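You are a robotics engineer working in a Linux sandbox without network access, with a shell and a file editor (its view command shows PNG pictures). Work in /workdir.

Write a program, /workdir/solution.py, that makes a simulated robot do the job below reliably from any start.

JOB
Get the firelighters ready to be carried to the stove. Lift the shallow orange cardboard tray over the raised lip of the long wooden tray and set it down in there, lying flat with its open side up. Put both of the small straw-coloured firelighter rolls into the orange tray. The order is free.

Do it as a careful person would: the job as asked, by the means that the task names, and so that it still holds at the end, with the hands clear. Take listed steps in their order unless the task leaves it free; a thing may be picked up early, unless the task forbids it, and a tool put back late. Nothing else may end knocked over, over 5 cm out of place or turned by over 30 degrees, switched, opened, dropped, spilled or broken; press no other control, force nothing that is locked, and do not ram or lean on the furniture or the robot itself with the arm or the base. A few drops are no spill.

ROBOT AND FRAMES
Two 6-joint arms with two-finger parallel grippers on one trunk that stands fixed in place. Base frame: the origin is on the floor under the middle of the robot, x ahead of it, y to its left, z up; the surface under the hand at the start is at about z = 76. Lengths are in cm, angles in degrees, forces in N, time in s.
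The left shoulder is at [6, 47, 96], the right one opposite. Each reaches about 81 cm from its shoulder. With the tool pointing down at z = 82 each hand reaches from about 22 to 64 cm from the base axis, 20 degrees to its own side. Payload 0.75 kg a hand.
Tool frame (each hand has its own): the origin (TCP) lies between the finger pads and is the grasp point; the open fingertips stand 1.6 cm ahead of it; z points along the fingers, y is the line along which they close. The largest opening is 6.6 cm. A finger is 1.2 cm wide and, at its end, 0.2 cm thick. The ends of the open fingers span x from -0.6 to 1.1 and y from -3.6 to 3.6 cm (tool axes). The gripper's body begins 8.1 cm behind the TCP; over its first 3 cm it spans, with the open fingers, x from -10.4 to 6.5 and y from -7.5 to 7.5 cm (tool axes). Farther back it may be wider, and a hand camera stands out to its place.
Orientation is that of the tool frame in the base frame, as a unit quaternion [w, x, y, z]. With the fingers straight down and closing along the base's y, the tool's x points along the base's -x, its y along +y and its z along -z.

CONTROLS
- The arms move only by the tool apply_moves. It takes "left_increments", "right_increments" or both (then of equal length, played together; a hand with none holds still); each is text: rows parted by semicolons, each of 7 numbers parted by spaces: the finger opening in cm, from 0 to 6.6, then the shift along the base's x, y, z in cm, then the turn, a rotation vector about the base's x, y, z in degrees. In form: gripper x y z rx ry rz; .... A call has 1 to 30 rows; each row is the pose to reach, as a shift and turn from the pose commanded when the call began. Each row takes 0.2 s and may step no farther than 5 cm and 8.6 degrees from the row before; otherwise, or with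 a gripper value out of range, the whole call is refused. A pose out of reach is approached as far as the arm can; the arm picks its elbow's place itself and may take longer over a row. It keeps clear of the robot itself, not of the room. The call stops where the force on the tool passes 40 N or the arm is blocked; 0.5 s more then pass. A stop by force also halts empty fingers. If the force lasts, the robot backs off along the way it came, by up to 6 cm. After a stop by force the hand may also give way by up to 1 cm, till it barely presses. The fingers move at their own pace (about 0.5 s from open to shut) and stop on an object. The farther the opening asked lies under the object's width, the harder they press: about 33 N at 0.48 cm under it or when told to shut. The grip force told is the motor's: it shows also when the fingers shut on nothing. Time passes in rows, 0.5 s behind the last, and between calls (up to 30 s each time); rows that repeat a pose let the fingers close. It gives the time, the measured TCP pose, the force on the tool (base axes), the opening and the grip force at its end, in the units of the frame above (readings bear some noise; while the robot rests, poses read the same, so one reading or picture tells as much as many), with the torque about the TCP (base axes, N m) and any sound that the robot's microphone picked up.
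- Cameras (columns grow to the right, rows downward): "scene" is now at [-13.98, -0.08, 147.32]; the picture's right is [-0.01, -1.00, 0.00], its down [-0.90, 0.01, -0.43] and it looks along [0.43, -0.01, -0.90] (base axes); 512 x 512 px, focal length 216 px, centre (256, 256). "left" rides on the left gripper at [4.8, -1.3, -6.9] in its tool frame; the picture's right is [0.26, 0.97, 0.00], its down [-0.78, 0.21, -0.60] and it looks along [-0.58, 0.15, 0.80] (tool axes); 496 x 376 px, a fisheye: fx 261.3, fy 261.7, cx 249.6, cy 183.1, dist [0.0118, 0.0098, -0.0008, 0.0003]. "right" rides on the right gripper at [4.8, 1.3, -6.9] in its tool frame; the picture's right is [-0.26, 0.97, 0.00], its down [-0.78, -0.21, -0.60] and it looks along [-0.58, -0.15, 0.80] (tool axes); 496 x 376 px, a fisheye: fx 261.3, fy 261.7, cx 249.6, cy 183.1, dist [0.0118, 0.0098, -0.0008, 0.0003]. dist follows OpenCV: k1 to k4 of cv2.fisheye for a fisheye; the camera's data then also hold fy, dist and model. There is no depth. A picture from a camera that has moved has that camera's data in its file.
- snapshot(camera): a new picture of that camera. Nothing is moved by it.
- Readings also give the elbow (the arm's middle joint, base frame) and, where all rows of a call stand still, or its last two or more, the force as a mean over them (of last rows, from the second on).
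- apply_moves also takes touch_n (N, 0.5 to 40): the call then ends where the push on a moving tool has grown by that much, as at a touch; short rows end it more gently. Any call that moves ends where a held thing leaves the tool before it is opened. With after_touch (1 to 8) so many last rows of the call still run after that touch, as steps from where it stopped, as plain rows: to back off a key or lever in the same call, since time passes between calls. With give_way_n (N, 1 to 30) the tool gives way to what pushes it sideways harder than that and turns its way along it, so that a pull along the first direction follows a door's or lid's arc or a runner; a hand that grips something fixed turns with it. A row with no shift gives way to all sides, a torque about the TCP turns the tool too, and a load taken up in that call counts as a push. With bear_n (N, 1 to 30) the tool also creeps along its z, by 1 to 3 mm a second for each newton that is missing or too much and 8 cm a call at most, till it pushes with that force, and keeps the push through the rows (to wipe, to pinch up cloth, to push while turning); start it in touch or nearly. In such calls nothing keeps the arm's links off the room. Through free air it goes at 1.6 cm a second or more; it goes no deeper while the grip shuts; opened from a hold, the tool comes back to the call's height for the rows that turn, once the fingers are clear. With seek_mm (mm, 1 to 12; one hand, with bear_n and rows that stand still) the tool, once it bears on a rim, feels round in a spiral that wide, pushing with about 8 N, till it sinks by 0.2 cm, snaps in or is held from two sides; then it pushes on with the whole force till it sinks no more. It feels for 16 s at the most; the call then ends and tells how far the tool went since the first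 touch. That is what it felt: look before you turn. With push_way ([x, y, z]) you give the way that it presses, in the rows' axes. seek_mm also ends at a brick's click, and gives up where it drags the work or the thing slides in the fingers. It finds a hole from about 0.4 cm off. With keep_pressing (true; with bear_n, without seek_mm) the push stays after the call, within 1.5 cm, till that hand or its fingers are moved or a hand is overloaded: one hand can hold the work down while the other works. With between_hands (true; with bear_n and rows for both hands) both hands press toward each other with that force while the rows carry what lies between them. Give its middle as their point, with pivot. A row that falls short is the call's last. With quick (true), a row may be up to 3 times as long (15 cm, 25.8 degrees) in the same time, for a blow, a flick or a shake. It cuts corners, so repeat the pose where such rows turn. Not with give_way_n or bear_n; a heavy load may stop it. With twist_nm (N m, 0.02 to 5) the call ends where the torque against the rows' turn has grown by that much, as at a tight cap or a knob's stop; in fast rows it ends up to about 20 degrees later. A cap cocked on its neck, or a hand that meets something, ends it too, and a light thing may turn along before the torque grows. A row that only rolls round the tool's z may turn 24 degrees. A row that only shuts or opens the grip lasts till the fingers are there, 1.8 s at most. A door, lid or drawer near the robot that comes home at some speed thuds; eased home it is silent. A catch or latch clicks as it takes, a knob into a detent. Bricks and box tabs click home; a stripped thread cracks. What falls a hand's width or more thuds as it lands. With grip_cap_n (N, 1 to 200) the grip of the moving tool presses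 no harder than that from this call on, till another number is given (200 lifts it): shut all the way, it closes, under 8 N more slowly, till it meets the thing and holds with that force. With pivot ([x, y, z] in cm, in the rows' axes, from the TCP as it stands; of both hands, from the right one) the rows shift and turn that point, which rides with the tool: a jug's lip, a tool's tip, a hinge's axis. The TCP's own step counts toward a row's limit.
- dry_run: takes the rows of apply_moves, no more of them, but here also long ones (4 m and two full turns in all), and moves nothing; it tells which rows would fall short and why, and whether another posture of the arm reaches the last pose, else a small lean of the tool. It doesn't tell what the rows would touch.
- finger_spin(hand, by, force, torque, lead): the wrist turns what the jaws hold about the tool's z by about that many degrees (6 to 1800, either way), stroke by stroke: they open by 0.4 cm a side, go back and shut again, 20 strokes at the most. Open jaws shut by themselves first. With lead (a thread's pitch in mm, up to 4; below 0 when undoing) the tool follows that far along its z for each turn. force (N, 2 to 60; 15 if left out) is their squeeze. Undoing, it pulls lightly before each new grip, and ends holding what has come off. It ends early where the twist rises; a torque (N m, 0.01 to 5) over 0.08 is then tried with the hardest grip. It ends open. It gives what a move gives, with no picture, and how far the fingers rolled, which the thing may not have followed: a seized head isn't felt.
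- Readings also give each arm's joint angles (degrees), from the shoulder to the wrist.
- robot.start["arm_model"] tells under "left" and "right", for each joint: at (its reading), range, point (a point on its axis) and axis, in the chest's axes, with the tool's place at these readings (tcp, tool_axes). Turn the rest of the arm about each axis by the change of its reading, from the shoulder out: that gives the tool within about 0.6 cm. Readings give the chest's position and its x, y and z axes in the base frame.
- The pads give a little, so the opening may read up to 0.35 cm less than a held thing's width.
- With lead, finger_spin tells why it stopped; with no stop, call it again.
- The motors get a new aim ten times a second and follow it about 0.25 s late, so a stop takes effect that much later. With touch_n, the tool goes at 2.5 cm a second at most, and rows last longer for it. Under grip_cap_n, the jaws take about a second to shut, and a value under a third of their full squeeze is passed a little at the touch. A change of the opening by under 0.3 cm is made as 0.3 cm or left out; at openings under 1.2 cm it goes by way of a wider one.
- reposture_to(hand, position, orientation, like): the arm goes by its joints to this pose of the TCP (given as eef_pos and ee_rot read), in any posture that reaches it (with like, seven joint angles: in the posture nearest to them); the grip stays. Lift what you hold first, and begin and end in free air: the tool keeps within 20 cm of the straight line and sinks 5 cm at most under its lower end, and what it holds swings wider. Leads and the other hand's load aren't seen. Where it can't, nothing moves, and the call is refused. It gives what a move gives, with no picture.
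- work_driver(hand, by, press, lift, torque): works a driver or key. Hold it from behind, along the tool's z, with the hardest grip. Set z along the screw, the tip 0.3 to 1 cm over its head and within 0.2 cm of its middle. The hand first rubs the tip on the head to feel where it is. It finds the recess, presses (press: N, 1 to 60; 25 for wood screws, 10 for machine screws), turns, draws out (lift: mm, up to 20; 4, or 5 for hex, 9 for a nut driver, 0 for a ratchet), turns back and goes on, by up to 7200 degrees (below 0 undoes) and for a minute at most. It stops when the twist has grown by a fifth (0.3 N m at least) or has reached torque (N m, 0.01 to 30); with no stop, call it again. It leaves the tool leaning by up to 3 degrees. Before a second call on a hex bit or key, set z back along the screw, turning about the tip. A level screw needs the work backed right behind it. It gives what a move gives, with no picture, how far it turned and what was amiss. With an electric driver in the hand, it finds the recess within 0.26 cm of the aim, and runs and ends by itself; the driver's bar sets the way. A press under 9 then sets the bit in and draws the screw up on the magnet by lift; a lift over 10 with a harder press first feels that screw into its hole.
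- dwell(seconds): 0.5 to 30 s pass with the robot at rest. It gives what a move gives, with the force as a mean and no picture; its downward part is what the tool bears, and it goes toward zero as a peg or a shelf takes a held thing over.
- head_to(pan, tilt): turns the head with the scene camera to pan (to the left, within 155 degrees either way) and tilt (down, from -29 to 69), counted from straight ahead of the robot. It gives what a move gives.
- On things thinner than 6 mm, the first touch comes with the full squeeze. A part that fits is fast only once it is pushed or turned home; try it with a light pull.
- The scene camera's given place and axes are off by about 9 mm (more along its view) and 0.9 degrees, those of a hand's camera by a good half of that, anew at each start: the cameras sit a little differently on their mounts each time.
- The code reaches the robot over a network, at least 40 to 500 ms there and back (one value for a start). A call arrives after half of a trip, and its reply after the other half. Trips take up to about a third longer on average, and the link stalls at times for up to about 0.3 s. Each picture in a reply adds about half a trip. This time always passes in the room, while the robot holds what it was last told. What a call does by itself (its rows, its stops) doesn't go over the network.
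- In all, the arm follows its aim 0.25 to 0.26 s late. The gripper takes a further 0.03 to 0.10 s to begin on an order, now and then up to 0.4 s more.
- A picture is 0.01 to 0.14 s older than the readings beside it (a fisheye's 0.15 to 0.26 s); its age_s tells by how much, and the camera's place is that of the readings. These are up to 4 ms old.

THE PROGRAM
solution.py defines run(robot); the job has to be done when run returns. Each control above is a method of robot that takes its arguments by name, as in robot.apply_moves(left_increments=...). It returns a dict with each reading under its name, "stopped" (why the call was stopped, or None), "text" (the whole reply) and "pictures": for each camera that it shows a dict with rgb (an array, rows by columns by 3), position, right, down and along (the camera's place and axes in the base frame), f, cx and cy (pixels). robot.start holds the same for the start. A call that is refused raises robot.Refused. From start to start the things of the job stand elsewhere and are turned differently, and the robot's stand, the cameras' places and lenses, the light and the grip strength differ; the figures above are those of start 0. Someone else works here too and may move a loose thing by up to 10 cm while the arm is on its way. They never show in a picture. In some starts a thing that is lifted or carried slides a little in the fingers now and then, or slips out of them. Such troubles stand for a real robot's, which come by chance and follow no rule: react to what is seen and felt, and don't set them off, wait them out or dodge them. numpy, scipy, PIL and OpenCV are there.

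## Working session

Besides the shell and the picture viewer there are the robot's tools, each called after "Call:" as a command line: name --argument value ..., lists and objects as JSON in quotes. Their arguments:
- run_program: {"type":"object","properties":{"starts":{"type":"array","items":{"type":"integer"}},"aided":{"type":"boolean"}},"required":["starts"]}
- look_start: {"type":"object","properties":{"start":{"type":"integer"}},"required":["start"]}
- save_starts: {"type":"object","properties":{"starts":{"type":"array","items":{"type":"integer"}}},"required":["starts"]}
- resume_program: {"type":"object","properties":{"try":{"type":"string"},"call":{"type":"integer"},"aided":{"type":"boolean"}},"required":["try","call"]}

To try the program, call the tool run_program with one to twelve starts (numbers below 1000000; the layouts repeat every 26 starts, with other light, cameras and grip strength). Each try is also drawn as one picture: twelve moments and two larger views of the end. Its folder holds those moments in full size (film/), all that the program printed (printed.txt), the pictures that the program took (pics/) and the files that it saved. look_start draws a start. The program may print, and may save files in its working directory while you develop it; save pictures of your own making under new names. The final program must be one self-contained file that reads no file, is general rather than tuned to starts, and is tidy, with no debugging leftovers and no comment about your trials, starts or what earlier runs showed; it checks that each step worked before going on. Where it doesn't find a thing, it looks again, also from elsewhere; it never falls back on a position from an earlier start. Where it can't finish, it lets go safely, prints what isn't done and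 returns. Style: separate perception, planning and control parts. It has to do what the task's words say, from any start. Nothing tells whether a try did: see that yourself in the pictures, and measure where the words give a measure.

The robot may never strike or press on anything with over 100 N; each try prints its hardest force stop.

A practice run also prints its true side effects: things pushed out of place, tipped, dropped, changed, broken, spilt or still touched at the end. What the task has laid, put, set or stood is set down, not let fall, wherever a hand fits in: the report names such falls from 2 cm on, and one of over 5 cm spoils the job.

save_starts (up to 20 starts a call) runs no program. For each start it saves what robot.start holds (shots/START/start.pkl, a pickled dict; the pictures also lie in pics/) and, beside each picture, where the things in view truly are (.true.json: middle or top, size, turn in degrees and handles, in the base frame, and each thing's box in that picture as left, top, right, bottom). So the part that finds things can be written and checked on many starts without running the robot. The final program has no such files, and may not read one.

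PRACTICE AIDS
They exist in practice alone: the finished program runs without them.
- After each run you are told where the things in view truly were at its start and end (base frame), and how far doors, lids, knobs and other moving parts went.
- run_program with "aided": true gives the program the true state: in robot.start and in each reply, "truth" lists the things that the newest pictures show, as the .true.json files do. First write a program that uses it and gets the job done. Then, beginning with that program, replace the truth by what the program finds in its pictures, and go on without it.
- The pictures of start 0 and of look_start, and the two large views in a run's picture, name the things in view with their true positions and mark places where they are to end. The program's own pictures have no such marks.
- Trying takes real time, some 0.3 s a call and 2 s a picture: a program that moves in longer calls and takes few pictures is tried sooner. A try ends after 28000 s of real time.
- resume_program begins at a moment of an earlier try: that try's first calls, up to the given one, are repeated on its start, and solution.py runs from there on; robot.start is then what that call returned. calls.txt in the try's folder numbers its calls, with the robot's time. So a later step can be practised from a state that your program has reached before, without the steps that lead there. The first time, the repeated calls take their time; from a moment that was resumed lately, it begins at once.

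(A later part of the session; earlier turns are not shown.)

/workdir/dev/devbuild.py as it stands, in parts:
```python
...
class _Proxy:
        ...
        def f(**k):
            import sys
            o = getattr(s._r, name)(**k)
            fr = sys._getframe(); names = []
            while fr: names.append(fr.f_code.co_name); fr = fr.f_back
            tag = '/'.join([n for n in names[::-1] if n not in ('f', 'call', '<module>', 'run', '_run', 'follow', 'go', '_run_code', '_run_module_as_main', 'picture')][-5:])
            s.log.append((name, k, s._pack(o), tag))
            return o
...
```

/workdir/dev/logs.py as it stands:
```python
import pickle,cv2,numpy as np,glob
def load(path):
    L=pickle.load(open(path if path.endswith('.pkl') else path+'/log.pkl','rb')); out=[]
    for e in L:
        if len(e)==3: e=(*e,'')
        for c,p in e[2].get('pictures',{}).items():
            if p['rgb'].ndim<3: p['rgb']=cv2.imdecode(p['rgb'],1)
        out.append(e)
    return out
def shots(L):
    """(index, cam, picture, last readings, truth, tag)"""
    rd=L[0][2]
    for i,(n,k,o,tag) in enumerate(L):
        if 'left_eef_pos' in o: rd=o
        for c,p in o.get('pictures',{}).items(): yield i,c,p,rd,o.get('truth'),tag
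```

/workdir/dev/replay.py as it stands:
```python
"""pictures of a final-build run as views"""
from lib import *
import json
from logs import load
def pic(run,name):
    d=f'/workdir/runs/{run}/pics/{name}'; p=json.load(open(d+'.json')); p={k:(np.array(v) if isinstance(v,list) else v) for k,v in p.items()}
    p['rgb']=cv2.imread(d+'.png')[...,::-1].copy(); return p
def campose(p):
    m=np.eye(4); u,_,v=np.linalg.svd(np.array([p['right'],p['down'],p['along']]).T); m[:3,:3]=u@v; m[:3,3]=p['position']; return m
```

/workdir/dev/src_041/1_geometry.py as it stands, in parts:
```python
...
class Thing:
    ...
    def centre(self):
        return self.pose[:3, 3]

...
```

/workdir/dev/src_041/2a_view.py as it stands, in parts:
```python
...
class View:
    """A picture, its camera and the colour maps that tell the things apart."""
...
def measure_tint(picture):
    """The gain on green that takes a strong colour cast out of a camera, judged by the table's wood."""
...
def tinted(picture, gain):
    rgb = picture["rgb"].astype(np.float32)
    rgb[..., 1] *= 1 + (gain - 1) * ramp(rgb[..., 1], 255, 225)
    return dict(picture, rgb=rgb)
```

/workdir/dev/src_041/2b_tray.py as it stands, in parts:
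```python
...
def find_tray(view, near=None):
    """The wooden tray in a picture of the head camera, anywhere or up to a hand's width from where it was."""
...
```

Call:
run_program --starts '[118,119,120,121,122,123,124,125,126,127,128,129]'

```text
start 118: the program ran to its end; ended at 158 s after 88 calls; force stops 0; side effects: none; picture: runs/042_start118/film.png
truly, at the start (base frame, cm): firelighter carton middle [42.6, -16.1, 77.0], turned 84.0 degrees; kindling tray middle [48.0, 14.0, 78.5], turned 90.0 degrees; firelighter middle [32.3, -10.6, 77.3], turned 142.0 degrees; firelighter middle [29.0, 0.4, 77.3], turned 86.0 degrees; photo slide middle [55.0, -18.5, 76.1], turned -90.0 degrees; photo slide middle [55.0, -25.0, 76.1], turned -89.0 degrees; money jar lid middle [64.9, -37.0, 89.8], turned to -0.0 degrees (shut 0.0, open 110.0)
truly, at the end (base frame, cm): firelighter carton middle [47.3, 15.8, 77.8], turned 89.0 degrees; kindling tray middle [48.0, 14.0, 78.5], turned 90.0 degrees; firelighter middle [47.1, 18.7, 78.5], turned 178.0 degrees; firelighter middle [46.6, 12.8, 78.5], turned 177.0 degrees; tin of metal polish middle [36.0, -64.0, 77.1], turned -90.0 degrees; coin middle [54.0, -46.0, 76.1], turned -30.0 degrees; coin middle [54.5, -49.6, 76.1], turned -30.0 degrees; lantern crank middle [38.0, 71.0, 79.4], turned to 0.0 degrees (shut 0.0, open 360.0); coin middle [53.5, -53.2, 76.1], turned -30.0 degrees; money jar lid middle [64.9, -37.0, 89.8], turned to -0.0 degrees (shut 0.0, open 110.0); battery tester middle [59.0, 35.0, 77.3], turned -90.0 degrees; photo slide middle [55.0, -25.0, 76.1], turned -89.0 degrees; coin middle [58.0, -46.0, 76.1], turned -30.0 degrees
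truly, parts that move: money jar lid turns from 0 (shut) to 110 (open) degrees: -0 at the start, -0 to -0 on the way, -0 at the end; lantern crank turns from 0 (shut) to 360 (open) degrees: 0 at the start, 0 to 0 on the way, 0 at the end; money jar zero button slides from 0 (shut) to 2 (open) mm: -0 at the start, -0 to -0 on the way, -0 at the end; slide viewer switch turns from 0 (shut) to 24 (open) degrees: -0 at the start, -0 to -0 on the way, -0 at the end; battery tester button slides from 0 (shut) to 2 (open) mm: -0 at the start, -0 to -0 on the way, -0 at the end
Done: the orange tray lies in the wooden tray with both rolls in it.

start 119: the program ran to its end; ended at 173 s after 92 calls; force stops 0; side effects: none; picture: runs/042_start119/film.png
truly, at the start (base frame, cm): firelighter carton middle [33.9, -12.7, 77.0], turned 46.0 degrees; kindling tray middle [44.5, 17.7, 78.5], turned -89.0 degrees; firelighter middle [29.7, 5.9, 77.3], turned -26.0 degrees; firelighter middle [30.9, 12.4, 77.3], turned -143.0 degrees; photo slide middle [50.0, -13.5, 76.1], turned -90.0 degrees; photo slide middle [50.0, -20.0, 76.1], turned -89.0 degrees; money jar lid middle [59.9, -32.0, 89.8], turned to -0.0 degrees (shut 0.0, open 110.0); photo slide middle [57.0, -13.5, 76.1], turned -92.0 degrees; photo slide middle [57.0, -20.0, 76.1], turned -87.0 degrees
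truly, at the end (base frame, cm): firelighter carton middle [43.7, 17.5, 77.8], turned 91.0 degrees; kindling tray middle [44.5, 17.7, 78.5], turned -89.0 degrees; firelighter middle [44.0, 14.4, 78.5], turned 1.0 degrees; firelighter middle [43.9, 20.8, 78.5], turned 1.0 degrees; tin of metal polish middle [31.0, -59.0, 77.1], turned -90.0 degrees; coin middle [49.0, -41.0, 76.1], turned -30.0 degrees; coin middle [49.6, -44.6, 76.1], turned -30.0 degrees; coin middle [48.6, -48.2, 76.1], turned -30.0 degrees; money jar lid middle [59.9, -32.0, 89.8], turned to -0.0 degrees (shut 0.0, open 110.0); battery tester middle [54.0, 40.0, 77.3], turned -90.0 degrees; coin middle [53.0, -41.0, 76.1], turned -30.0 degrees; coin middle [53.8, -44.6, 76.1], turned -30.0 degrees; coin middle [52.9, -48.2, 76.1], turned -30.0 degrees; money jar zero button middle [63.0, -32.0, 90.9], slid to -0.0 (shut 0.0, open 0.2); photo slide middle [50.0, -20.0, 76.1], turned -89.0 degrees; counting money jar middle [60.5, -32.0, 83.0], turned -90.0 degrees
truly, parts that move: money jar lid turns from 0 (shut) to 110 (open) degrees: -0 at the start, -0 to -0 on the way, -0 at the end; battery tester button slides from 0 (shut) to 2 (open) mm: -0 at the start, -0 to -0 on the way, -0 at the end; money jar zero button slides from 0 (shut) to 2 (open) mm: -0 at the start, -0 to -0 on the way, -0 at the end; music box lid turns from 0 (shut) to 95 (open) degrees: -0 at the start, -0 to -0 on the way, -0 at the end; slide viewer switch turns from 0 (shut) to 24 (open) degrees: -0 at the start, -0 to -0 on the way, -0 at the end
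Looking again: the orange tray needs another grasp
Done: the orange tray lies in the wooden tray with both rolls in it.

start 120: the program ran to its end; ended at 166 s after 96 calls; force stops 0; side effects: none; picture: runs/042_start120/film.png
truly, at the start (base frame, cm): firelighter carton middle [39.4, -14.9, 77.0], turned -62.0 degrees; kindling tray middle [42.6, 15.0, 78.5], turned 92.0 degrees; firelighter middle [31.8, -3.8, 77.3], turned -3.0 degrees; firelighter middle [23.8, 12.0, 77.3], turned -75.0 degrees; slide viewer middle [64.3, 0.0, 80.2], turned 90.0 degrees; rechargeable battery middle [61.0, 32.0, 76.7], turned -180.0 degrees; photo slide middle [50.0, -13.5, 76.1], turned -90.0 degrees; battery tester middle [54.0, 40.0, 77.3], turned -90.0 degrees; rechargeable battery middle [65.0, 32.0, 76.7], turned -180.0 degrees; money jar lid middle [59.9, -32.0, 89.8], turned to -0.0 degrees (shut 0.0, open 110.0); photo slide middle [50.0, -20.0, 76.1], turned -89.0 degrees; photo slide middle [57.0, -13.5, 76.1], turned -92.0 degrees; money jar zero button middle [63.0, -32.0, 90.9], slid to -0.0 (shut 0.0, open 0.2); photo slide middle [57.0, -20.0, 76.1], turned -87.0 degrees; counting money jar middle [60.5, -32.0, 83.0], turned -90.0 degrees; tea cup middle [81.2, 12.8, 79.7], turned -80.0 degrees
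truly, at the end (base frame, cm): firelighter carton middle [42.3, 15.7, 77.8], turned 90.0 degrees; kindling tray middle [42.6, 15.0, 78.5], turned 92.0 degrees; firelighter middle [42.1, 12.4, 78.5], turned 1.0 degrees; firelighter middle [42.3, 18.7, 78.5], turned 178.0 degrees; tin of metal polish middle [31.0, -59.0, 77.1], turned -90.0 degrees; coin middle [49.0, -41.0, 76.1], turned -30.0 degrees; coin middle [49.6, -44.6, 76.1], turned -30.0 degrees; coin middle [48.6, -48.2, 76.1], turned -30.0 degrees; money jar lid middle [59.9, -32.0, 89.8], turned to -0.0 degrees (shut 0.0, open 110.0); battery tester middle [54.0, 40.0, 77.3], turned -90.0 degrees; coin middle [53.0, -41.0, 76.1], turned -30.0 degrees; coin middle [53.8, -44.6, 76.1], turned -30.0 degrees; coin middle [52.9, -48.2, 76.1], turned -30.0 degrees; money jar zero button middle [63.0, -32.0, 90.9], slid to -0.0 (shut 0.0, open 0.2); photo slide middle [50.0, -20.0, 76.1], turned -89.0 degrees; counting money jar middle [60.5, -32.0, 83.0], turned -90.0 degrees
truly, parts that move: money jar lid turns from 0 (shut) to 110 (open) degrees: -0 at the start, -0 to -0 on the way, -0 at the end; money jar zero button slides from 0 (shut) to 2 (open) mm: -0 at the start, -0 to -0 on the way, -0 at the end; music box lid turns from 0 (shut) to 95 (open) degrees: -0 at the start, -0 to -0 on the way, -0 at the end; slide viewer switch turns from 0 (shut) to 24 (open) degrees: -0 at the start, -0 to -0 on the way, -0 at the end; battery tester button slides from 0 (shut) to 2 (open) mm: -0 at the start, -0 to -0 on the way, -0 at the end
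Looking again: the orange tray is not where it was expected
Done: the orange tray lies in the wooden tray with both rolls in it.

start 121: the program ran to its end; ended at 148 s after 89 calls; force stops 0; side effects: none; picture: runs/042_start121/film.png
truly, at the start (base frame, cm): firelighter carton middle [46.2, -12.3, 77.0], turned 91.0 degrees; kindling tray middle [48.0, 14.0, 78.5], turned 90.0 degrees; firelighter middle [27.8, -8.4, 77.3], turned -144.0 degrees; firelighter middle [30.2, 1.8, 77.3], turned 128.0 degrees; photo slide middle [55.0, -18.5, 76.1], turned -90.0 degrees; battery tester button middle [57.0, 33.0, 78.4], slid to -0.0 (shut 0.0, open 0.2); photo slide middle [55.0, -25.0, 76.1], turned -89.0 degrees; battery tester middle [59.0, 35.0, 77.3], turned -90.0 degrees; photo slide middle [62.0, -18.5, 76.1], turned -92.0 degrees; money jar lid middle [64.9, -37.0, 89.8], turned to -0.0 degrees (shut 0.0, open 110.0); photo slide middle [62.0, -25.0, 76.1], turned -87.0 degrees; rechargeable battery middle [66.0, 27.0, 76.7], turned 180.0 degrees; money jar zero button middle [68.0, -37.0, 90.9], slid to -0.0 (shut 0.0, open 0.2); slide viewer switch middle [71.9, -2.5, 84.9], turned to -0.0 degrees (shut 0.0, open 24.0)
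truly, at the end (base frame, cm): firelighter carton middle [46.5, 15.0, 77.8], turned 88.0 degrees; kindling tray middle [48.0, 14.0, 78.5], turned 90.0 degrees; firelighter middle [46.3, 18.2, 78.5], turned -2.0 degrees; firelighter middle [46.2, 11.7, 78.5], turned 178.0 degrees; tin of metal polish middle [36.0, -64.0, 77.1], turned -90.0 degrees; coin middle [54.0, -46.0, 76.1], turned -30.0 degrees; lantern crank middle [38.0, 71.0, 79.4], turned to 0.0 degrees (shut 0.0, open 360.0); coin middle [54.5, -49.6, 76.1], turned -30.0 degrees; money jar lid middle [64.9, -37.0, 89.8], turned to -0.0 degrees (shut 0.0, open 110.0); battery tester middle [59.0, 35.0, 77.3], turned -90.0 degrees; coin middle [53.5, -53.2, 76.1], turned -30.0 degrees; photo slide middle [55.0, -25.0, 76.1], turned -89.0 degrees
truly, parts that move: battery tester button slides from 0 (shut) to 2 (open) mm: -0 at the start, -0 to -0 on the way, -0 at the end; money jar lid turns from 0 (shut) to 110 (open) degrees: -0 at the start, -0 to -0 on the way, -0 at the end; money jar zero button slides from 0 (shut) to 2 (open) mm: -0 at the start, -0 to -0 on the way, -0 at the end; slide viewer switch turns from 0 (shut) to 24 (open) degrees: -0 at the start, -0 to -0 on the way, -0 at the end; lantern crank turns from 0 (shut) to 360 (open) degrees: 0 at the start, 0 to 0 on the way, 0 at the end; lighter trigger slides from 0 (shut) to 4 (open) mm: -0 at the start, -0 to -0 on the way, -0 at the end
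Done: the orange tray lies in the wooden tray with both rolls in it.

start 122: the program ran to its end; ended at 133 s after 80 calls; force stops 0; side effects: none; picture: runs/042_start122/film.png
truly, at the start (base frame, cm): firelighter carton middle [45.2, -7.2, 77.0], turned -104.0 degrees; kindling tray middle [50.8, 20.9, 78.5], turned -99.0 degrees; firelighter middle [29.9, -1.3, 77.3], turned -82.0 degrees; firelighter middle [34.1, 15.7, 77.3], turned -70.0 degrees; photo slide middle [55.0, -15.0, 76.1], turned -89.0 degrees; photo slide middle [55.0, -8.5, 76.1], turned -90.0 degrees; money jar lid middle [64.9, -27.0, 89.8], turned to -0.0 degrees (shut 0.0, open 110.0); photo slide middle [62.0, -15.0, 76.1], turned -87.0 degrees; photo slide middle [62.0, -8.5, 76.1], turned -92.0 degrees; money jar zero button middle [68.0, -27.0, 90.9], slid to -0.0 (shut 0.0, open 0.2); coin middle [54.0, -36.0, 76.1], turned -30.0 degrees; counting money jar middle [65.5, -27.0, 83.0], turned -90.0 degrees; coin middle [54.5, -39.6, 76.1], turned -30.0 degrees; coin middle [53.5, -43.2, 76.1], turned -30.0 degrees
truly, at the end (base frame, cm): firelighter carton middle [53.7, 18.7, 77.8], turned -103.0 degrees; kindling tray middle [54.8, 18.4, 78.5], turned -99.0 degrees; firelighter middle [53.0, 15.6, 78.5], turned -12.0 degrees; firelighter middle [54.3, 21.2, 78.5], turned -12.0 degrees; tin of metal polish middle [36.0, -54.0, 77.1], turned -90.0 degrees; coin middle [53.5, -43.2, 76.1], turned -30.0 degrees; coin middle [54.0, -36.0, 76.1], turned -30.0 degrees; felt polishing block middle [37.0, -67.0, 78.9], turned -90.0 degrees; coin middle [54.5, -39.6, 76.1], turned -30.0 degrees; battery tester button middle [57.0, 43.0, 78.4],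 slid to -0.0 (shut 0.0, open 0.2); coin middle [58.0, -36.0, 76.1], turned -30.0 degrees; coin middle [57.9, -43.2, 76.1], turned -30.0 degrees; music box lid middle [57.9, -58.0, 83.5], turned to -0.0 degrees (shut 0.0, open 95.0); coin middle [58.8, -39.6, 76.1], turned -30.0 degrees; battery tester middle [59.0, 45.0, 77.3], turned -90.0 degrees; money jar lid middle [64.9, -27.0, 89.8], turned to -0.0 degrees (shut 0.0, open 110.0)
truly, parts that move: money jar lid turns from 0 (shut) to 110 (open) degrees: -0 at the start, -0 to -0 on the way, -0 at the end; money jar zero button slides from 0 (shut) to 2 (open) mm: -0 at the start, -0 to -0 on the way, -0 at the end; music box lid turns from 0 (shut) to 95 (open) degrees: -0 at the start, -0 to -0 on the way, -0 at the end; slide viewer switch turns from 0 (shut) to 24 (open) degrees: -0 at the start, -0 to -0 on the way, -0 at the end; battery tester button slides from 0 (shut) to 2 (open) mm: -0 at the start, -0 to -0 on the way, -0 at the end; lighter trigger slides from 0 (shut) to 4 (open) mm: -0 at the start, -0 to -0 on the way, -0 at the end
Looking again: the left hand was stopped in row 6 (left hand): the held thing left the tool; the commanded pose is now the measured one
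Done: the orange tray lies in the wooden tray with both rolls in it.

start 123: the program ran to its end; ended at 173 s after 95 calls; force stops 0; side effects: none; picture: runs/042_start123/film.png
truly, at the start (base frame, cm): firelighter carton middle [55.0, 0.8, 77.0], turned -40.0 degrees; kindling tray middle [46.7, 21.8, 78.5], turned -177.0 degrees; firelighter middle [41.7, -15.7, 77.3], turned -179.0 degrees; firelighter middle [43.3, 2.2, 77.3], turned -90.0 degrees; battery tester button middle [67.0, 33.0, 78.4], slid to -0.0 (shut 0.0, open 0.2); battery tester middle [69.0, 35.0, 77.3], turned -90.0 degrees; rechargeable battery middle [76.0, 27.0, 76.7], turned 180.0 degrees
truly, at the end (base frame, cm): firelighter carton middle [44.5, 21.2, 77.8], turned 3.0 degrees; kindling tray middle [46.7, 21.8, 78.5], turned -177.0 degrees; firelighter middle [40.9, 21.0, 78.5], turned 93.0 degrees; firelighter middle [47.4, 20.9, 78.5], turned -87.0 degrees; tin of metal polish middle [46.0, -64.0, 77.1], turned -90.0 degrees
truly, parts that move: battery tester button slides from 0 (shut) to 2 (open) mm: -0 at the start, -0 to -0 on the way, -0 at the end; slide viewer switch turns from 0 (shut) to 24 (open) degrees: -0 at the start, -0 to -0 on the way, -0 at the end; money jar lid turns from 0 (shut) to 110 (open) degrees: -0 at the start, -0 to -0 on the way, -0 at the end; money jar zero button slides from 0 (shut) to 2 (open) mm: -0 at the start, -0 to -0 on the way, -0 at the end
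Done: the orange tray lies in the wooden tray with both rolls in it.

start 124: the program ran to its end; ended at 190 s after 109 calls; force stops 0; side effects: none; picture: runs/042_start124/film.png
truly, at the start (base frame, cm): firelighter carton middle [46.2, -15.5, 77.0], turned 84.0 degrees; kindling tray middle [45.6, 15.5, 78.5], turned 13.0 degrees; firelighter middle [33.7, -13.0, 77.3], turned 15.0 degrees; firelighter middle [28.4, -1.6, 77.3], turned -126.0 degrees; photo slide middle [55.0, -25.0, 76.1], turned -89.0 degrees; photo slide middle [55.0, -18.5, 76.1], turned -90.0 degrees; money jar lid middle [64.9, -37.0, 89.8], turned to -0.0 degrees (shut 0.0, open 110.0); money jar zero button middle [68.0, -37.0, 90.9], slid to -0.0 (shut 0.0, open 0.2); battery tester button middle [57.0, 33.0, 78.4], slid to -0.0 (shut 0.0, open 0.2); photo slide middle [62.0, -25.0, 76.1], turned -87.0 degrees; photo slide middle [62.0, -18.5, 76.1], turned -92.0 degrees; counting money jar middle [65.5, -37.0, 83.0], turned -90.0 degrees; coin middle [54.0, -46.0, 76.1], turned -30.0 degrees; slide viewer switch middle [71.9, -2.5, 84.9], turned to -0.0 degrees (shut 0.0, open 24.0); battery tester middle [59.0, 35.0, 77.3], turned -90.0 degrees; slide viewer middle [69.3, -5.0, 80.2], turned 90.0 degrees
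truly, at the end (base frame, cm): firelighter carton middle [43.6, 16.0, 77.8], turned -167.0 degrees; kindling tray middle [45.6, 15.5, 78.5], turned 13.0 degrees; firelighter middle [40.6, 15.4, 78.5], turned 103.0 degrees; firelighter middle [46.2, 16.5, 78.5], turned -77.0 degrees; tin of metal polish middle [36.0, -64.0, 77.1], turned -90.0 degrees; coin middle [54.0, -46.0, 76.1], turned -30.0 degrees; battery tester button middle [57.0, 33.0, 78.4], slid to -0.0 (shut 0.0, open 0.2); coin middle [54.6, -49.6, 76.1], turned -30.0 degrees; coin middle [53.6, -53.2, 76.1], turned -30.0 degrees; money jar lid middle [64.9, -37.0, 89.8], turned to -0.0 degrees (shut 0.0, open 110.0); photo slide middle [55.0, -25.0, 76.1], turned -89.0 degrees; lantern crank middle [38.0, 71.1, 79.4], turned to 0.0 degrees (shut 0.0, open 360.0); battery tester middle [59.0, 35.0, 77.3], turned -90.0 degrees; coin middle [58.1, -46.0, 76.1], turned -30.0 degrees
truly, parts that move: money jar lid turns from 0 (shut) to 110 (open) degrees: -0 at the start, -0 to -0 on the way, -0 at the end; money jar zero button slides from 0 (shut) to 2 (open) mm: -0 at the start, -0 to -0 on the way, -0 at the end; battery tester button slides from 0 (shut) to 2 (open) mm: -0 at the start, -0 to -0 on the way, -0 at the end; slide viewer switch turns from 0 (shut) to 24 (open) degrees: -0 at the start, -0 to -0 on the way, -0 at the end; lantern crank turns from 0 (shut) to 360 (open) degrees: 0 at the start, 0 to 0 on the way, 0 at the end
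Done: the orange tray lies in the wooden tray with both rolls in it.

start 125: the program ran to its end; ended at 128 s after 68 calls; force stops 0; side effects: none; picture: runs/042_start125/film.png
truly, at the start (base frame, cm): firelighter carton middle [38.8, -10.9, 77.0], turned -1.0 degrees; kindling tray middle [43.0, 14.0, 78.5], turned 90.0 degrees; firelighter middle [25.5, 3.8, 77.3], turned 13.0 degrees; firelighter middle [30.6, 14.1, 77.3], turned -97.0 degrees; photo slide middle [50.0, -18.5, 76.1], turned -90.0 degrees; photo slide middle [50.0, -25.0, 76.1], turned -89.0 degrees; photo slide middle [57.0, -18.5, 76.1], turned -92.0 degrees; photo slide middle [57.0, -25.0, 76.1], turned -87.0 degrees; money jar lid middle [59.9, -37.0, 89.8], turned to -0.0 degrees (shut 0.0, open 110.0); battery tester button middle [52.0, 33.0, 78.4], slid to -0.0 (shut 0.0, open 0.2); slide viewer switch middle [66.9, -2.5, 84.9], turned to -0.0 degrees (shut 0.0, open 24.0); slide viewer middle [64.3, -5.0, 80.2], turned 90.0 degrees; counting money jar middle [60.5, -37.0, 83.0], turned -90.0 degrees; battery tester middle [54.0, 35.0, 77.3], turned -90.0 degrees; rechargeable battery middle [61.0, 27.0, 76.7], turned 180.0 degrees; coin middle [49.0, -46.0, 76.1], turned -30.0 degrees
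truly, at the end (base frame, cm): firelighter carton middle [43.3, 13.7, 77.8], turned 92.0 degrees; kindling tray middle [43.0, 14.0, 78.5], turned 90.0 degrees; firelighter middle [43.0, 11.4, 78.5], turned -178.0 degrees; firelighter middle [43.2, 17.3, 78.5], turned 2.0 degrees; tin of metal polish middle [31.0, -64.0, 77.1], turned -90.0 degrees; coin middle [49.0, -46.0, 76.1], turned -30.0 degrees; battery tester button middle [52.0, 33.0, 78.4], slid to -0.0 (shut 0.0, open 0.2); money jar lid middle [59.9, -37.0, 89.8], turned to -0.0 degrees (shut 0.0, open 110.0); coin middle [49.5, -49.6, 76.1], turned -30.0 degrees; coin middle [48.5, -53.2, 76.1], turned -30.0 degrees; photo slide middle [50.0, -25.0, 76.1], turned -89.0 degrees; battery tester middle [54.0, 35.0, 77.3], turned -90.0 degrees; coin middle [53.0, -46.0, 76.1], turned -30.0 degrees; money jar zero button middle [63.0, -37.0, 90.9], slid to -0.0 (shut 0.0, open 0.2); coin middle [53.8, -49.6, 76.1], turned -30.0 degrees; counting money jar middle [60.5, -37.0, 83.0], turned -90.0 degrees
truly, parts that move: money jar lid turns from 0 (shut) to 110 (open) degrees: -0 at the start, -0 to -0 on the way, -0 at the end; battery tester button slides from 0 (shut) to 2 (open) mm: -0 at the start, -0 to -0 on the way, -0 at the end; slide viewer switch turns from 0 (shut) to 24 (open) degrees: -0 at the start, -0 to -0 on the way, -0 at the end; lantern crank turns from 0 (shut) to 360 (open) degrees: 0 at the start, 0 to 0 on the way, 0 at the end; nutcracker lever turns from 0 (shut) to 61 (open) degrees: -0 at the start, -0 to -0 on the way, -0 at the end; money jar zero button slides from 0 (shut) to 2 (open) mm: -0 at the start, -0 to -0 on the way, -0 at the end
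Done: the orange tray lies in the wooden tray with both rolls in it.

start 126: the program ran to its end; ended at 134 s after 74 calls; force stops 0; side effects: none; picture: runs/042_start126/film.png
truly, at the start (base frame, cm): firelighter carton middle [37.2, -11.4, 77.0], turned -166.0 degrees; kindling tray middle [48.5, 17.4, 78.5], turned 94.0 degrees; firelighter middle [35.4, -1.8, 77.3], turned 13.0 degrees; firelighter middle [25.8, 9.4, 77.3], turned 176.0 degrees; photo slide middle [50.0, -13.5, 76.1], turned -90.0 degrees; photo slide middle [50.0, -20.0, 76.1], turned -89.0 degrees; photo slide middle [57.0, -13.5, 76.1], turned -92.0 degrees; photo slide middle [57.0, -20.0, 76.1], turned -87.0 degrees; money jar lid middle [59.9, -32.0, 89.8], turned to -0.0 degrees (shut 0.0, open 110.0); money jar zero button middle [63.0, -32.0, 90.9], slid to -0.0 (shut 0.0, open 0.2); slide viewer switch middle [66.9, 2.5, 84.9], turned to -0.0 degrees (shut 0.0, open 24.0); slide viewer middle [64.3, 0.0, 80.2], turned 90.0 degrees; counting money jar middle [60.5, -32.0, 83.0], turned -90.0 degrees; coin middle [49.0, -41.0, 76.1], turned -30.0 degrees; coin middle [53.0, -41.0, 76.1], turned -30.0 degrees
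truly, at the end (base frame, cm): firelighter carton middle [47.1, 19.3, 77.8], turned -82.0 degrees; kindling tray middle [48.5, 17.4, 78.5], turned 94.0 degrees; firelighter middle [47.5, 16.5, 78.5], turned 8.0 degrees; firelighter middle [46.6, 22.6, 78.5], turned 8.0 degrees; tin of metal polish middle [31.0, -59.0, 77.1], turned -90.0 degrees; coin middle [49.0, -41.0, 76.1], turned -30.0 degrees; battery tester button middle [52.0, 38.0, 78.4], slid to -0.0 (shut 0.0, open 0.2); coin middle [49.6, -44.6, 76.1], turned -30.0 degrees; coin middle [48.6, -48.2, 76.1], turned -30.0 degrees; money jar lid middle [59.9, -32.0, 89.8], turned to -0.0 degrees (shut 0.0, open 110.0); coin middle [53.0, -41.0, 76.1], turned -30.0 degrees; battery tester middle [54.0, 40.0, 77.3], turned -90.0 degrees; coin middle [53.8, -44.6, 76.1], turned -30.0 degrees; coin middle [52.9, -48.2, 76.1], turned -30.0 degrees; money jar zero button middle [63.0, -32.0, 90.9], slid to -0.0 (shut 0.0, open 0.2); photo slide middle [50.0, -20.0, 76.1], turned -89.0 degrees
truly, parts that move: money jar lid turns from 0 (shut) to 110 (open) degrees: -0 at the start, -0 to -0 on the way, -0 at the end; money jar zero button slides from 0 (shut) to 2 (open) mm: -0 at the start, -0 to -0 on the way, -0 at the end; slide viewer switch turns from 0 (shut) to 24 (open) degrees: -0 at the start, -0 to -0 on the way, -0 at the end; battery tester button slides from 0 (shut) to 2 (open) mm: -0 at the start, -0 to -0 on the way, -0 at the end; music box lid turns from 0 (shut) to 95 (open) degrees: -0 at the start, -0 to -0 on the way, -0 at the end
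Done: the orange tray lies in the wooden tray with both rolls in it.

start 127: the program ran to its end; ended at 159 s after 88 calls; force stops 0; side effects: none; picture: runs/042_start127/film.png
truly, at the start (base frame, cm): firelighter carton middle [47.2, -14.6, 77.0], turned -1.0 degrees; kindling tray middle [43.0, 9.0, 78.5], turned 90.0 degrees; firelighter middle [27.7, -4.4, 77.3], turned 46.0 degrees; firelighter middle [31.1, 10.6, 77.3], turned -63.0 degrees; photo slide middle [50.0, -23.5, 76.1], turned -90.0 degrees; photo slide middle [50.0, -30.0, 76.1], turned -89.0 degrees; money jar lid middle [59.9, -42.0, 89.8], turned to -0.0 degrees (shut 0.0, open 110.0); photo slide middle [57.0, -23.5, 76.1], turned -92.0 degrees; battery tester button middle [52.0, 28.0, 78.4], slid to -0.0 (shut 0.0, open 0.2); photo slide middle [57.0, -30.0, 76.1], turned -87.0 degrees; money jar zero button middle [63.0, -42.0, 90.9], slid to -0.0 (shut 0.0, open 0.2); battery tester middle [54.0, 30.0, 77.3], turned -90.0 degrees; counting money jar middle [60.5, -42.0, 83.0], turned -90.0 degrees; slide viewer middle [64.3, -10.0, 80.2], turned 90.0 degrees; rechargeable battery middle [61.0, 22.0, 76.7], turned -180.0 degrees; coin middle [49.0, -51.0, 76.1], turned -30.0 degrees
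truly, at the end (base frame, cm): firelighter carton middle [41.5, 11.7, 77.8], turned 89.0 degrees; kindling tray middle [43.0, 9.0, 78.5], turned 90.0 degrees; firelighter middle [41.2, 15.0, 78.5], turned 180.0 degrees; firelighter middle [41.3, 9.0, 78.5], turned -180.0 degrees; money jar lid middle [59.9, -42.0, 89.8], turned to -0.0 degrees (shut 0.0, open 110.0); photo slide middle [50.0, -30.0, 76.1], turned -89.0 degrees; lantern crank middle [33.0, 66.1, 79.4], turned to 0.0 degrees (shut 0.0, open 360.0); coin middle [49.0, -51.0, 76.1], turned -30.0 degrees; photo slide middle [50.0, -23.5, 76.1], turned -90.0 degrees; nutcracker lever middle [55.0, 61.4, 92.8], turned to -0.0 degrees (shut 0.0, open 61.0); battery tester middle [54.0, 30.0, 77.3], turned -90.0 degrees; coin middle [49.6, -54.6, 76.1], turned -30.0 degrees; money jar zero button middle [63.0, -42.0, 90.9], slid to -0.0 (shut 0.0, open 0.2); tin of metal polish middle [31.0, -69.0, 77.1], turned -90.0 degrees; coin middle [48.6, -58.2, 76.1], turned -30.0 degrees; wind-up lantern middle [33.0, 73.0, 86.9], turned -90.0 degrees
truly, parts that move: money jar lid turns from 0 (shut) to 110 (open) degrees: -0 at the start, -0 to -0 on the way, -0 at the end; battery tester button slides from 0 (shut) to 2 (open) mm: -0 at the start, -0 to -0 on the way, -0 at the end; money jar zero button slides from 0 (shut) to 2 (open) mm: -0 at the start, -0 to -0 on the way, -0 at the end; lantern crank turns from 0 (shut) to 360 (open) degrees: 0 at the start, 0 to 0 on the way, 0 at the end; nutcracker lever turns from 0 (shut) to 61 (open) degrees: -0 at the start, -0 to -0 on the way, -0 at the end; slide viewer switch turns from 0 (shut) to 24 (open) degrees: -0 at the start, -0 to -0 on the way, -0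 at the end; lantern switch turns from 0 (shut) to 24 (open) degrees: -0 at the start, -0 to -0 on the way, -0 at the end; lighter trigger slides from 0 (shut) to 4 (open) mm: -0 at the start, -0 to -0 on the way, -0 at the end
Done: the orange tray lies in the wooden tray with both rolls in it.

start 128: the program ran to its end; ended at 183 s after 95 calls; force stops 0; side effects: none; picture: runs/042_start128/film.png
truly, at the start (base frame, cm): firelighter carton middle [47.5, -12.8, 77.0], turned 75.0 degrees; kindling tray middle [49.4, 19.8, 78.5], turned 175.0 degrees; firelighter middle [40.4, -0.3, 77.3], turned -72.0 degrees; firelighter middle [42.4, 6.9, 77.3], turned 169.0 degrees
truly, at the end (base frame, cm): firelighter carton middle [41.6, 20.9, 77.8], turned 175.0 degrees; kindling tray middle [48.0, 19.8, 78.5], turned 173.0 degrees; firelighter middle [44.5, 20.5, 78.5], turned -96.0 degrees; firelighter middle [38.7, 21.2, 78.5], turned 85.0 degrees; tin of metal polish middle [46.0, -64.0, 77.1], turned -90.0 degrees
truly, parts that move: money jar lid turns from 0 (shut) to 110 (open) degrees: -0 at the start, -0 to -0 on the way, -0 at the end; slide viewer switch turns from 0 (shut) to 24 (open) degrees: -0 at the start, -0 to -0 on the way, -0 at the end; money jar zero button slides from 0 (shut) to 2 (open) mm: -0 at the start, -0 to -0 on the way, -0 at the end; battery tester button slides from 0 (shut) to 2 (open) mm: -0 at the start, -0 to -0 on the way, -0 at the end
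Done: the orange tray lies in the wooden tray with both rolls in it.

start 129: the program ran to its end; ended at 170 s after 94 calls; force stops 0; side effects: none; picture: runs/042_start129/film.png
truly, at the start (base frame, cm): firelighter carton middle [40.8, -14.5, 77.0], turned -51.0 degrees; kindling tray middle [49.1, 12.1, 78.5], turned -102.0 degrees; firelighter middle [29.3, -8.5, 77.3], turned -97.0 degrees; firelighter middle [29.1, 0.8, 77.3], turned 99.0 degrees; money jar lid middle [64.9, -37.0, 89.8], turned to -0.0 degrees (shut 0.0, open 110.0); money jar zero button middle [68.0, -37.0, 90.9], slid to -0.0 (shut 0.0, open 0.2); photo slide middle [55.0, -25.0, 76.1], turned -89.0 degrees; counting money jar middle [65.5, -37.0, 83.0], turned -90.0 degrees; photo slide middle [55.0, -18.5, 76.1], turned -90.0 degrees; coin middle [54.0, -46.0, 76.1], turned -30.0 degrees; photo slide middle [62.0, -25.0, 76.1], turned -87.0 degrees; coin middle [58.0, -46.0, 76.1], turned -30.0 degrees; coin middle [54.5, -49.6, 76.1], turned -30.0 degrees; photo slide middle [62.0, -18.5, 76.1], turned -92.0 degrees; coin middle [62.1, -46.0, 76.1], turned -30.0 degrees; coin middle [53.5, -53.2, 76.1], turned -30.0 degrees
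truly, at the end (base frame, cm): firelighter carton middle [48.2, 12.2, 77.8], turned 75.0 degrees; kindling tray middle [49.1, 12.1, 78.5], turned -102.0 degrees; firelighter middle [48.5, 15.4, 78.5], turned -16.0 degrees; firelighter middle [47.2, 9.2, 78.5], turned 165.0 degrees; tin of metal polish middle [36.0, -64.0, 77.1], turned -90.0 degrees; battery tester button middle [57.0, 33.0, 78.4], slid to -0.0 (shut 0.0, open 0.2); coin middle [54.0, -46.0, 76.1], turned -30.0 degrees; coin middle [54.5, -49.6, 76.1], turned -30.0 degrees; lantern crank middle [38.0, 71.0, 79.4], turned to 0.0 degrees (shut 0.0, open 360.0); coin middle [53.5, -53.2, 76.1], turned -30.0 degrees; money jar lid middle [64.9, -37.0, 89.8], turned to -0.0 degrees (shut 0.0, open 110.0); photo slide middle [55.0, -25.0, 76.1], turned -89.0 degrees; battery tester middle [59.0, 35.0, 77.3], turned -90.0 degrees; coin middle [58.0, -46.0, 76.1], turned -30.0 degrees
truly, parts that move: money jar lid turns from 0 (shut) to 110 (open) degrees: -0 at the start, -0 to -0 on the way, -0 at the end; money jar zero button slides from 0 (shut) to 2 (open) mm: -0 at the start, -0 to -0 on the way, -0 at the end; lantern crank turns from 0 (shut) to 360 (open) degrees: 0 at the start, 0 to 0 on the way, 0 at the end; slide viewer switch turns from 0 (shut) to 24 (open) degrees: -0 at the start, -0 to -0 on the way, -0 at the end; battery tester button slides from 0 (shut) to 2 (open) mm: -0 at the start, -0 to -0 on the way, -0 at the end; lighter trigger slides from 0 (shut) to 4 (open) mm: -0 at the start, -0 to -0 on the way, -0 at the end
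Looking again: the orange tray is not where it was expected
Done: the orange tray lies in the wooden tray with both rolls in it.
```

```bash
cd /workdir && cat > /tmp/mv.py <<'EOF'
import sys; sys.path.insert(0,'/workdir/dev')
from replay import *
import os
for R in ('042_start122','042_start128'):
    names=sorted(f[:-4] for f in os.listdir(f'/workdir/runs/{R}/pics') if f.endswith('png')); print(R,' '.join(names))
    tint=measure_tint(pic(R,'000_scene')); tr=None; ims=[]
    for n in names[3:]:
        p=pic(R,n)
        if 'scene' in n:
            v=View(tinted(p,tint)); t=(tr and find_tray(v,tr)) or find_tray(v); tr=t or tr
            print('  ',n,t and (t.centre[:2].round(1),round(t.yaw)))
            im=cv2.resize(p['rgb'][130:280,150:348],(297,225),interpolation=cv2.INTER_CUBIC)
        else: im=cv2.resize(p['rgb'],(297,225),interpolation=cv2.INTER_AREA)
        ims.append(lab(im.copy(),n))
    ims=ims[:20]
    while len(ims)%5: ims.append(ims[0]*0)
    cv2.imwrite(f'/workdir/v/{R[-3:]}.png',np.vstack([np.hstack(ims[i:i+5]) for i in range(0,len(ims),5)])[...,::-1])
EOF
python /tmp/mv.py; cat runs/042_start122/printed.txt
```

```text
042_start122 000_left 000_right 000_scene 005_scene 008_left 010_left 019_scene 022_left 024_left 029_left 031_left 034_left 035_scene 037_left 038_scene 040_left 041_scene 043_left 048_left 051_scene 053_left 056_left 062_left 065_left 071_left 075_scene 077_left 080_left 086_left 088_left 094_left 098_scene
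   005_scene (array([52.6, 20.8]), 80)
   019_scene (array([52.5, 20.8]), 80)
   035_scene (array([56.7, 18.2]), 80)
   038_scene (array([56.5, 18.3]), 80)
   041_scene (array([56.4, 18.3]), 80)
   051_scene (array([56.3, 18.3]), 80)
   075_scene (array([56.3, 18.3]), 80)
   098_scene (array([56.4, 18.3]), 80)
042_start128 000_left 000_right 000_scene 005_scene 008_right 010_right 013_right 018_right 020_right 023_right 024_scene 026_right 027_scene 029_right 034_scene 038_left 041_left 047_left 050_left 051_scene 053_left 054_scene 056_left 057_scene 059_left 060_scene 062_left 068_left 072_scene 075_left 077_left 084_left 086_left 092_left 095_scene 097_left 100_left 106_left 108_left 114_left 117_scene
   005_scene (array([49.4, 21.5]), -4)
   024_scene (array([49.4, 21.4]), -4)
   027_scene (array([49.7, 21.4]), -4)
   034_scene (array([49.4, 21.4]), -4)
   051_scene (array([49.4, 21.5]), -4)
   054_scene (array([49.7, 21.5]), -4)
   057_scene None
   060_scene None
   072_scene (array([47.9, 21.5]), -6)
   095_scene (array([47.9, 21.5]), -6)
   117_scene (array([47.9, 21.5]), -6)
Looking again: the left hand was stopped in row 6 (left hand): the held thing left the tool; the commanded pose is now the measured one
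Done: the orange tray lies in the wooden tray with both rolls in it.
```

View /workdir/v/122.png

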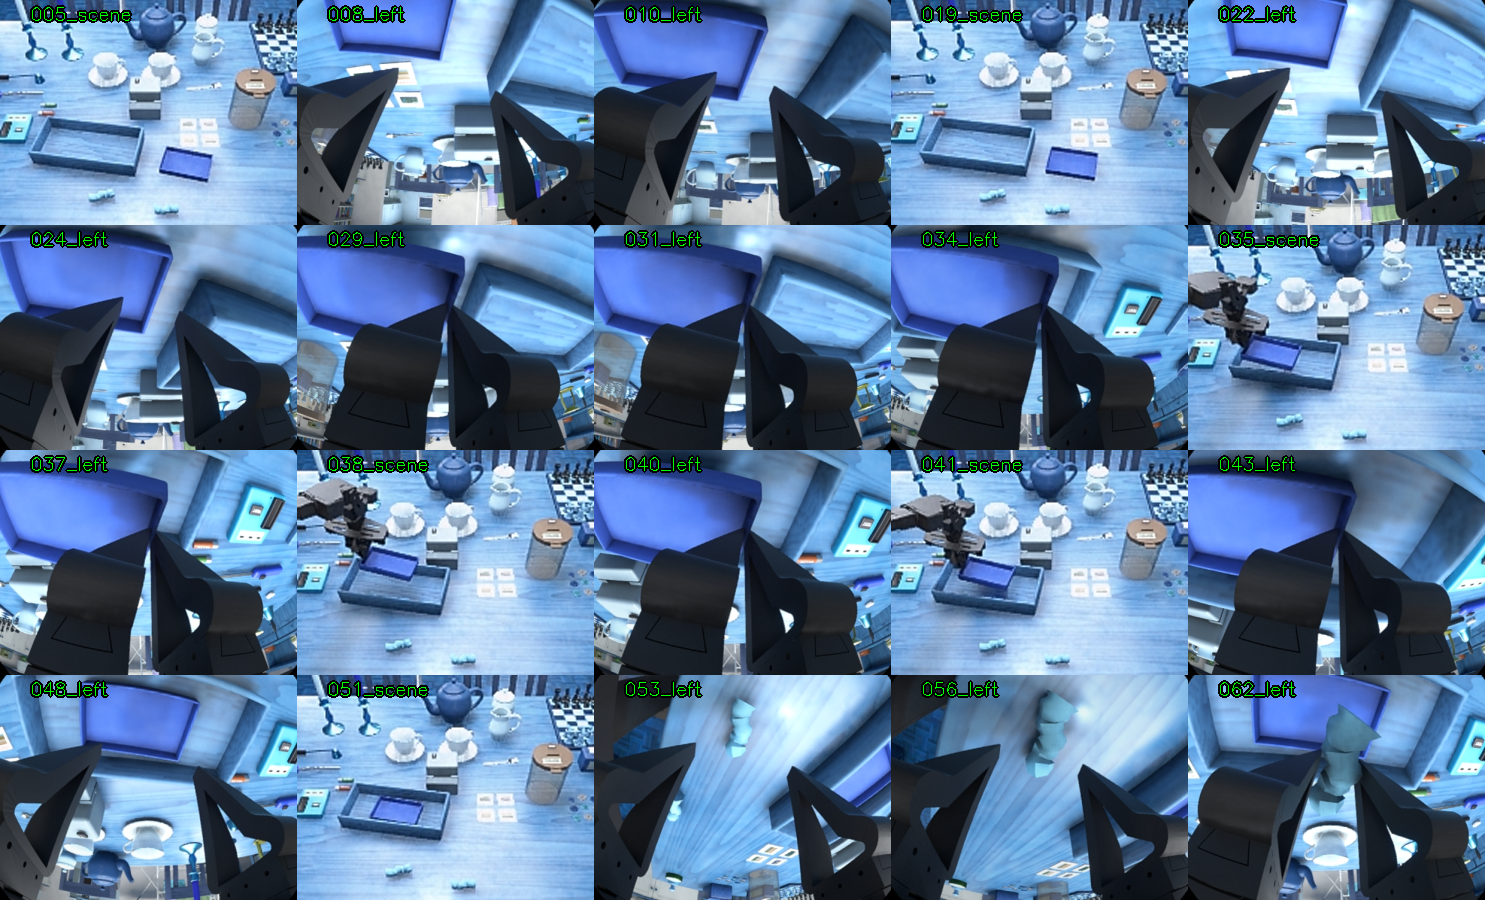

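View /workdir/v/128.png

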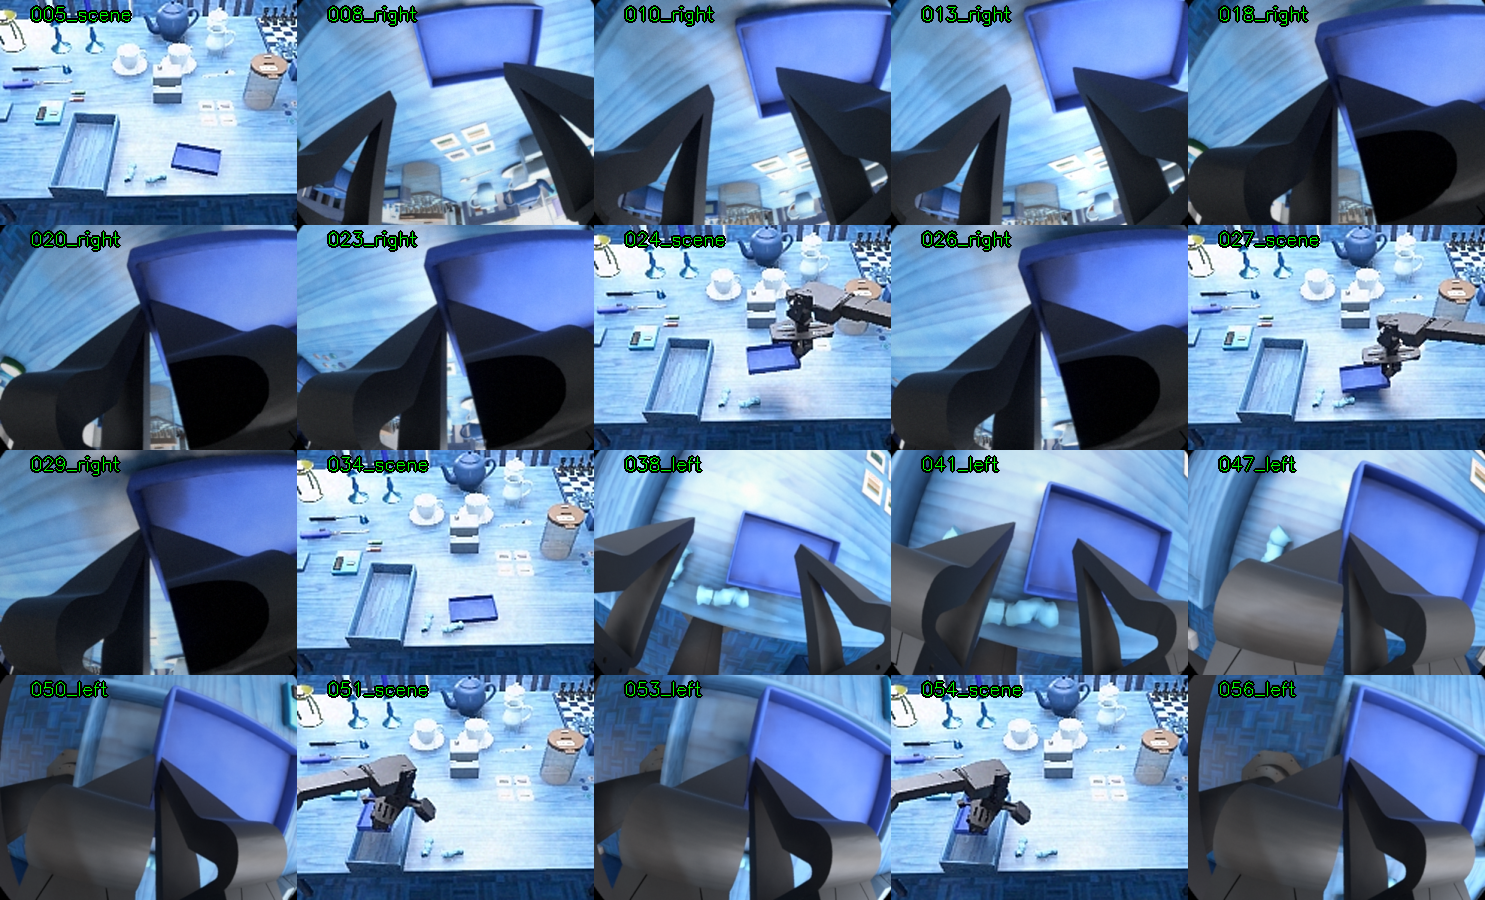

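```bash
cd /workdir && cmp solution.py dev/final_041.py && echo SAME && python dev/lint.py; python -c "import ast,sys; ast.parse(open('solution.py').read()); print('parses')"; wc -l solution.py; grep -nE "open\(|truth|pickle|np\.load|imread|imwrite" solution.py | head
```

```text
SAME
unused global run
undefined corner
undefined bit
parses
1864 solution.py
```

```bash
cd /workdir && grep -nwE "corner|bit" solution.py; echo ---; cat dev/lint.py; python -m pyflakes solution.py 2>&1 | head
```

```text
317:        corner = np.maximum(np.round(pixel).astype(int) - 60, 0)
318:        blobs, count = ndimage.label(dark[corner[1]:corner[1] + 120, corner[0]:corner[0] + 120])
321:        finger = np.argwhere(blobs == np.bincount(blobs.ravel())[1:].argmax() + 1)[:, ::-1] + corner
503:BOX_EDGES = np.array([(corner, corner | bit) for corner in range(8) for bit in (1, 2, 4) if not corner & bit])
534:    """The corner rays of a bundle's convex hull, and the outward normals of its sides."""
---
import ast,re,builtins,symtable
src=open('/workdir/solution.py').read(); tree=ast.parse(src)
words=re.findall(r'\w+',src)
from collections import Counter
C=Counter(n.id for n in ast.walk(tree) if isinstance(n,ast.Name) and isinstance(n.ctx,ast.Load))
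A=Counter(n.attr for n in ast.walk(tree) if isinstance(n,ast.Attribute) and isinstance(n.ctx,ast.Load))
top=set()
for n in tree.body:
    names=[]
    if isinstance(n,(ast.FunctionDef,ast.ClassDef)): names=[n.name]
    elif isinstance(n,ast.Assign): names=[x.id for t in n.targets for x in ast.walk(t) if isinstance(x,ast.Name)]
    elif isinstance(n,(ast.Import,ast.ImportFrom)): names=[a.asname or a.name for a in n.names]
    top|=set(names)
    for x in names:
        if not C[x]: print('unused global',x)
    if isinstance(n,ast.ClassDef):
        for m in n.body:
            if isinstance(m,ast.FunctionDef) and not A[m.name] and not m.name.startswith('__'): print('unused method',n.name,m.name)
for n in ast.walk(tree):
    if isinstance(n,ast.Attribute) and isinstance(n.ctx,ast.Store) and not A[n.attr]: print('unused attr',n.attr,n.lineno)
    if isinstance(n,ast.FunctionDef):
        st={x.id for x in ast.walk(n) if isinstance(x,ast.Name) and isinstance(x.ctx,ast.Store)}|{a.arg for a in n.args.args}
        ld={x.id for x in ast.walk(n) if isinstance(x,ast.Name) and isinstance(x.ctx,ast.Load)}
        for x in st-ld-{'_','self'}: print('unused local',n.name,x)
def walk(t):
    for s in t.get_symbols():
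        if s.is_global() and s.is_referenced() and s.get_name() not in top and not hasattr(builtins,s.get_name()): print('undefined',s.get_name())
    for c in t.get_children(): walk(c)
walk(symtable.symtable(src,'s','exec'))
for i,l in enumerate(src.splitlines(),1):
    if len(l)>120 or l!=l.rstrip(): print('style',i,l)
python3.13: No module named pyflakes
```

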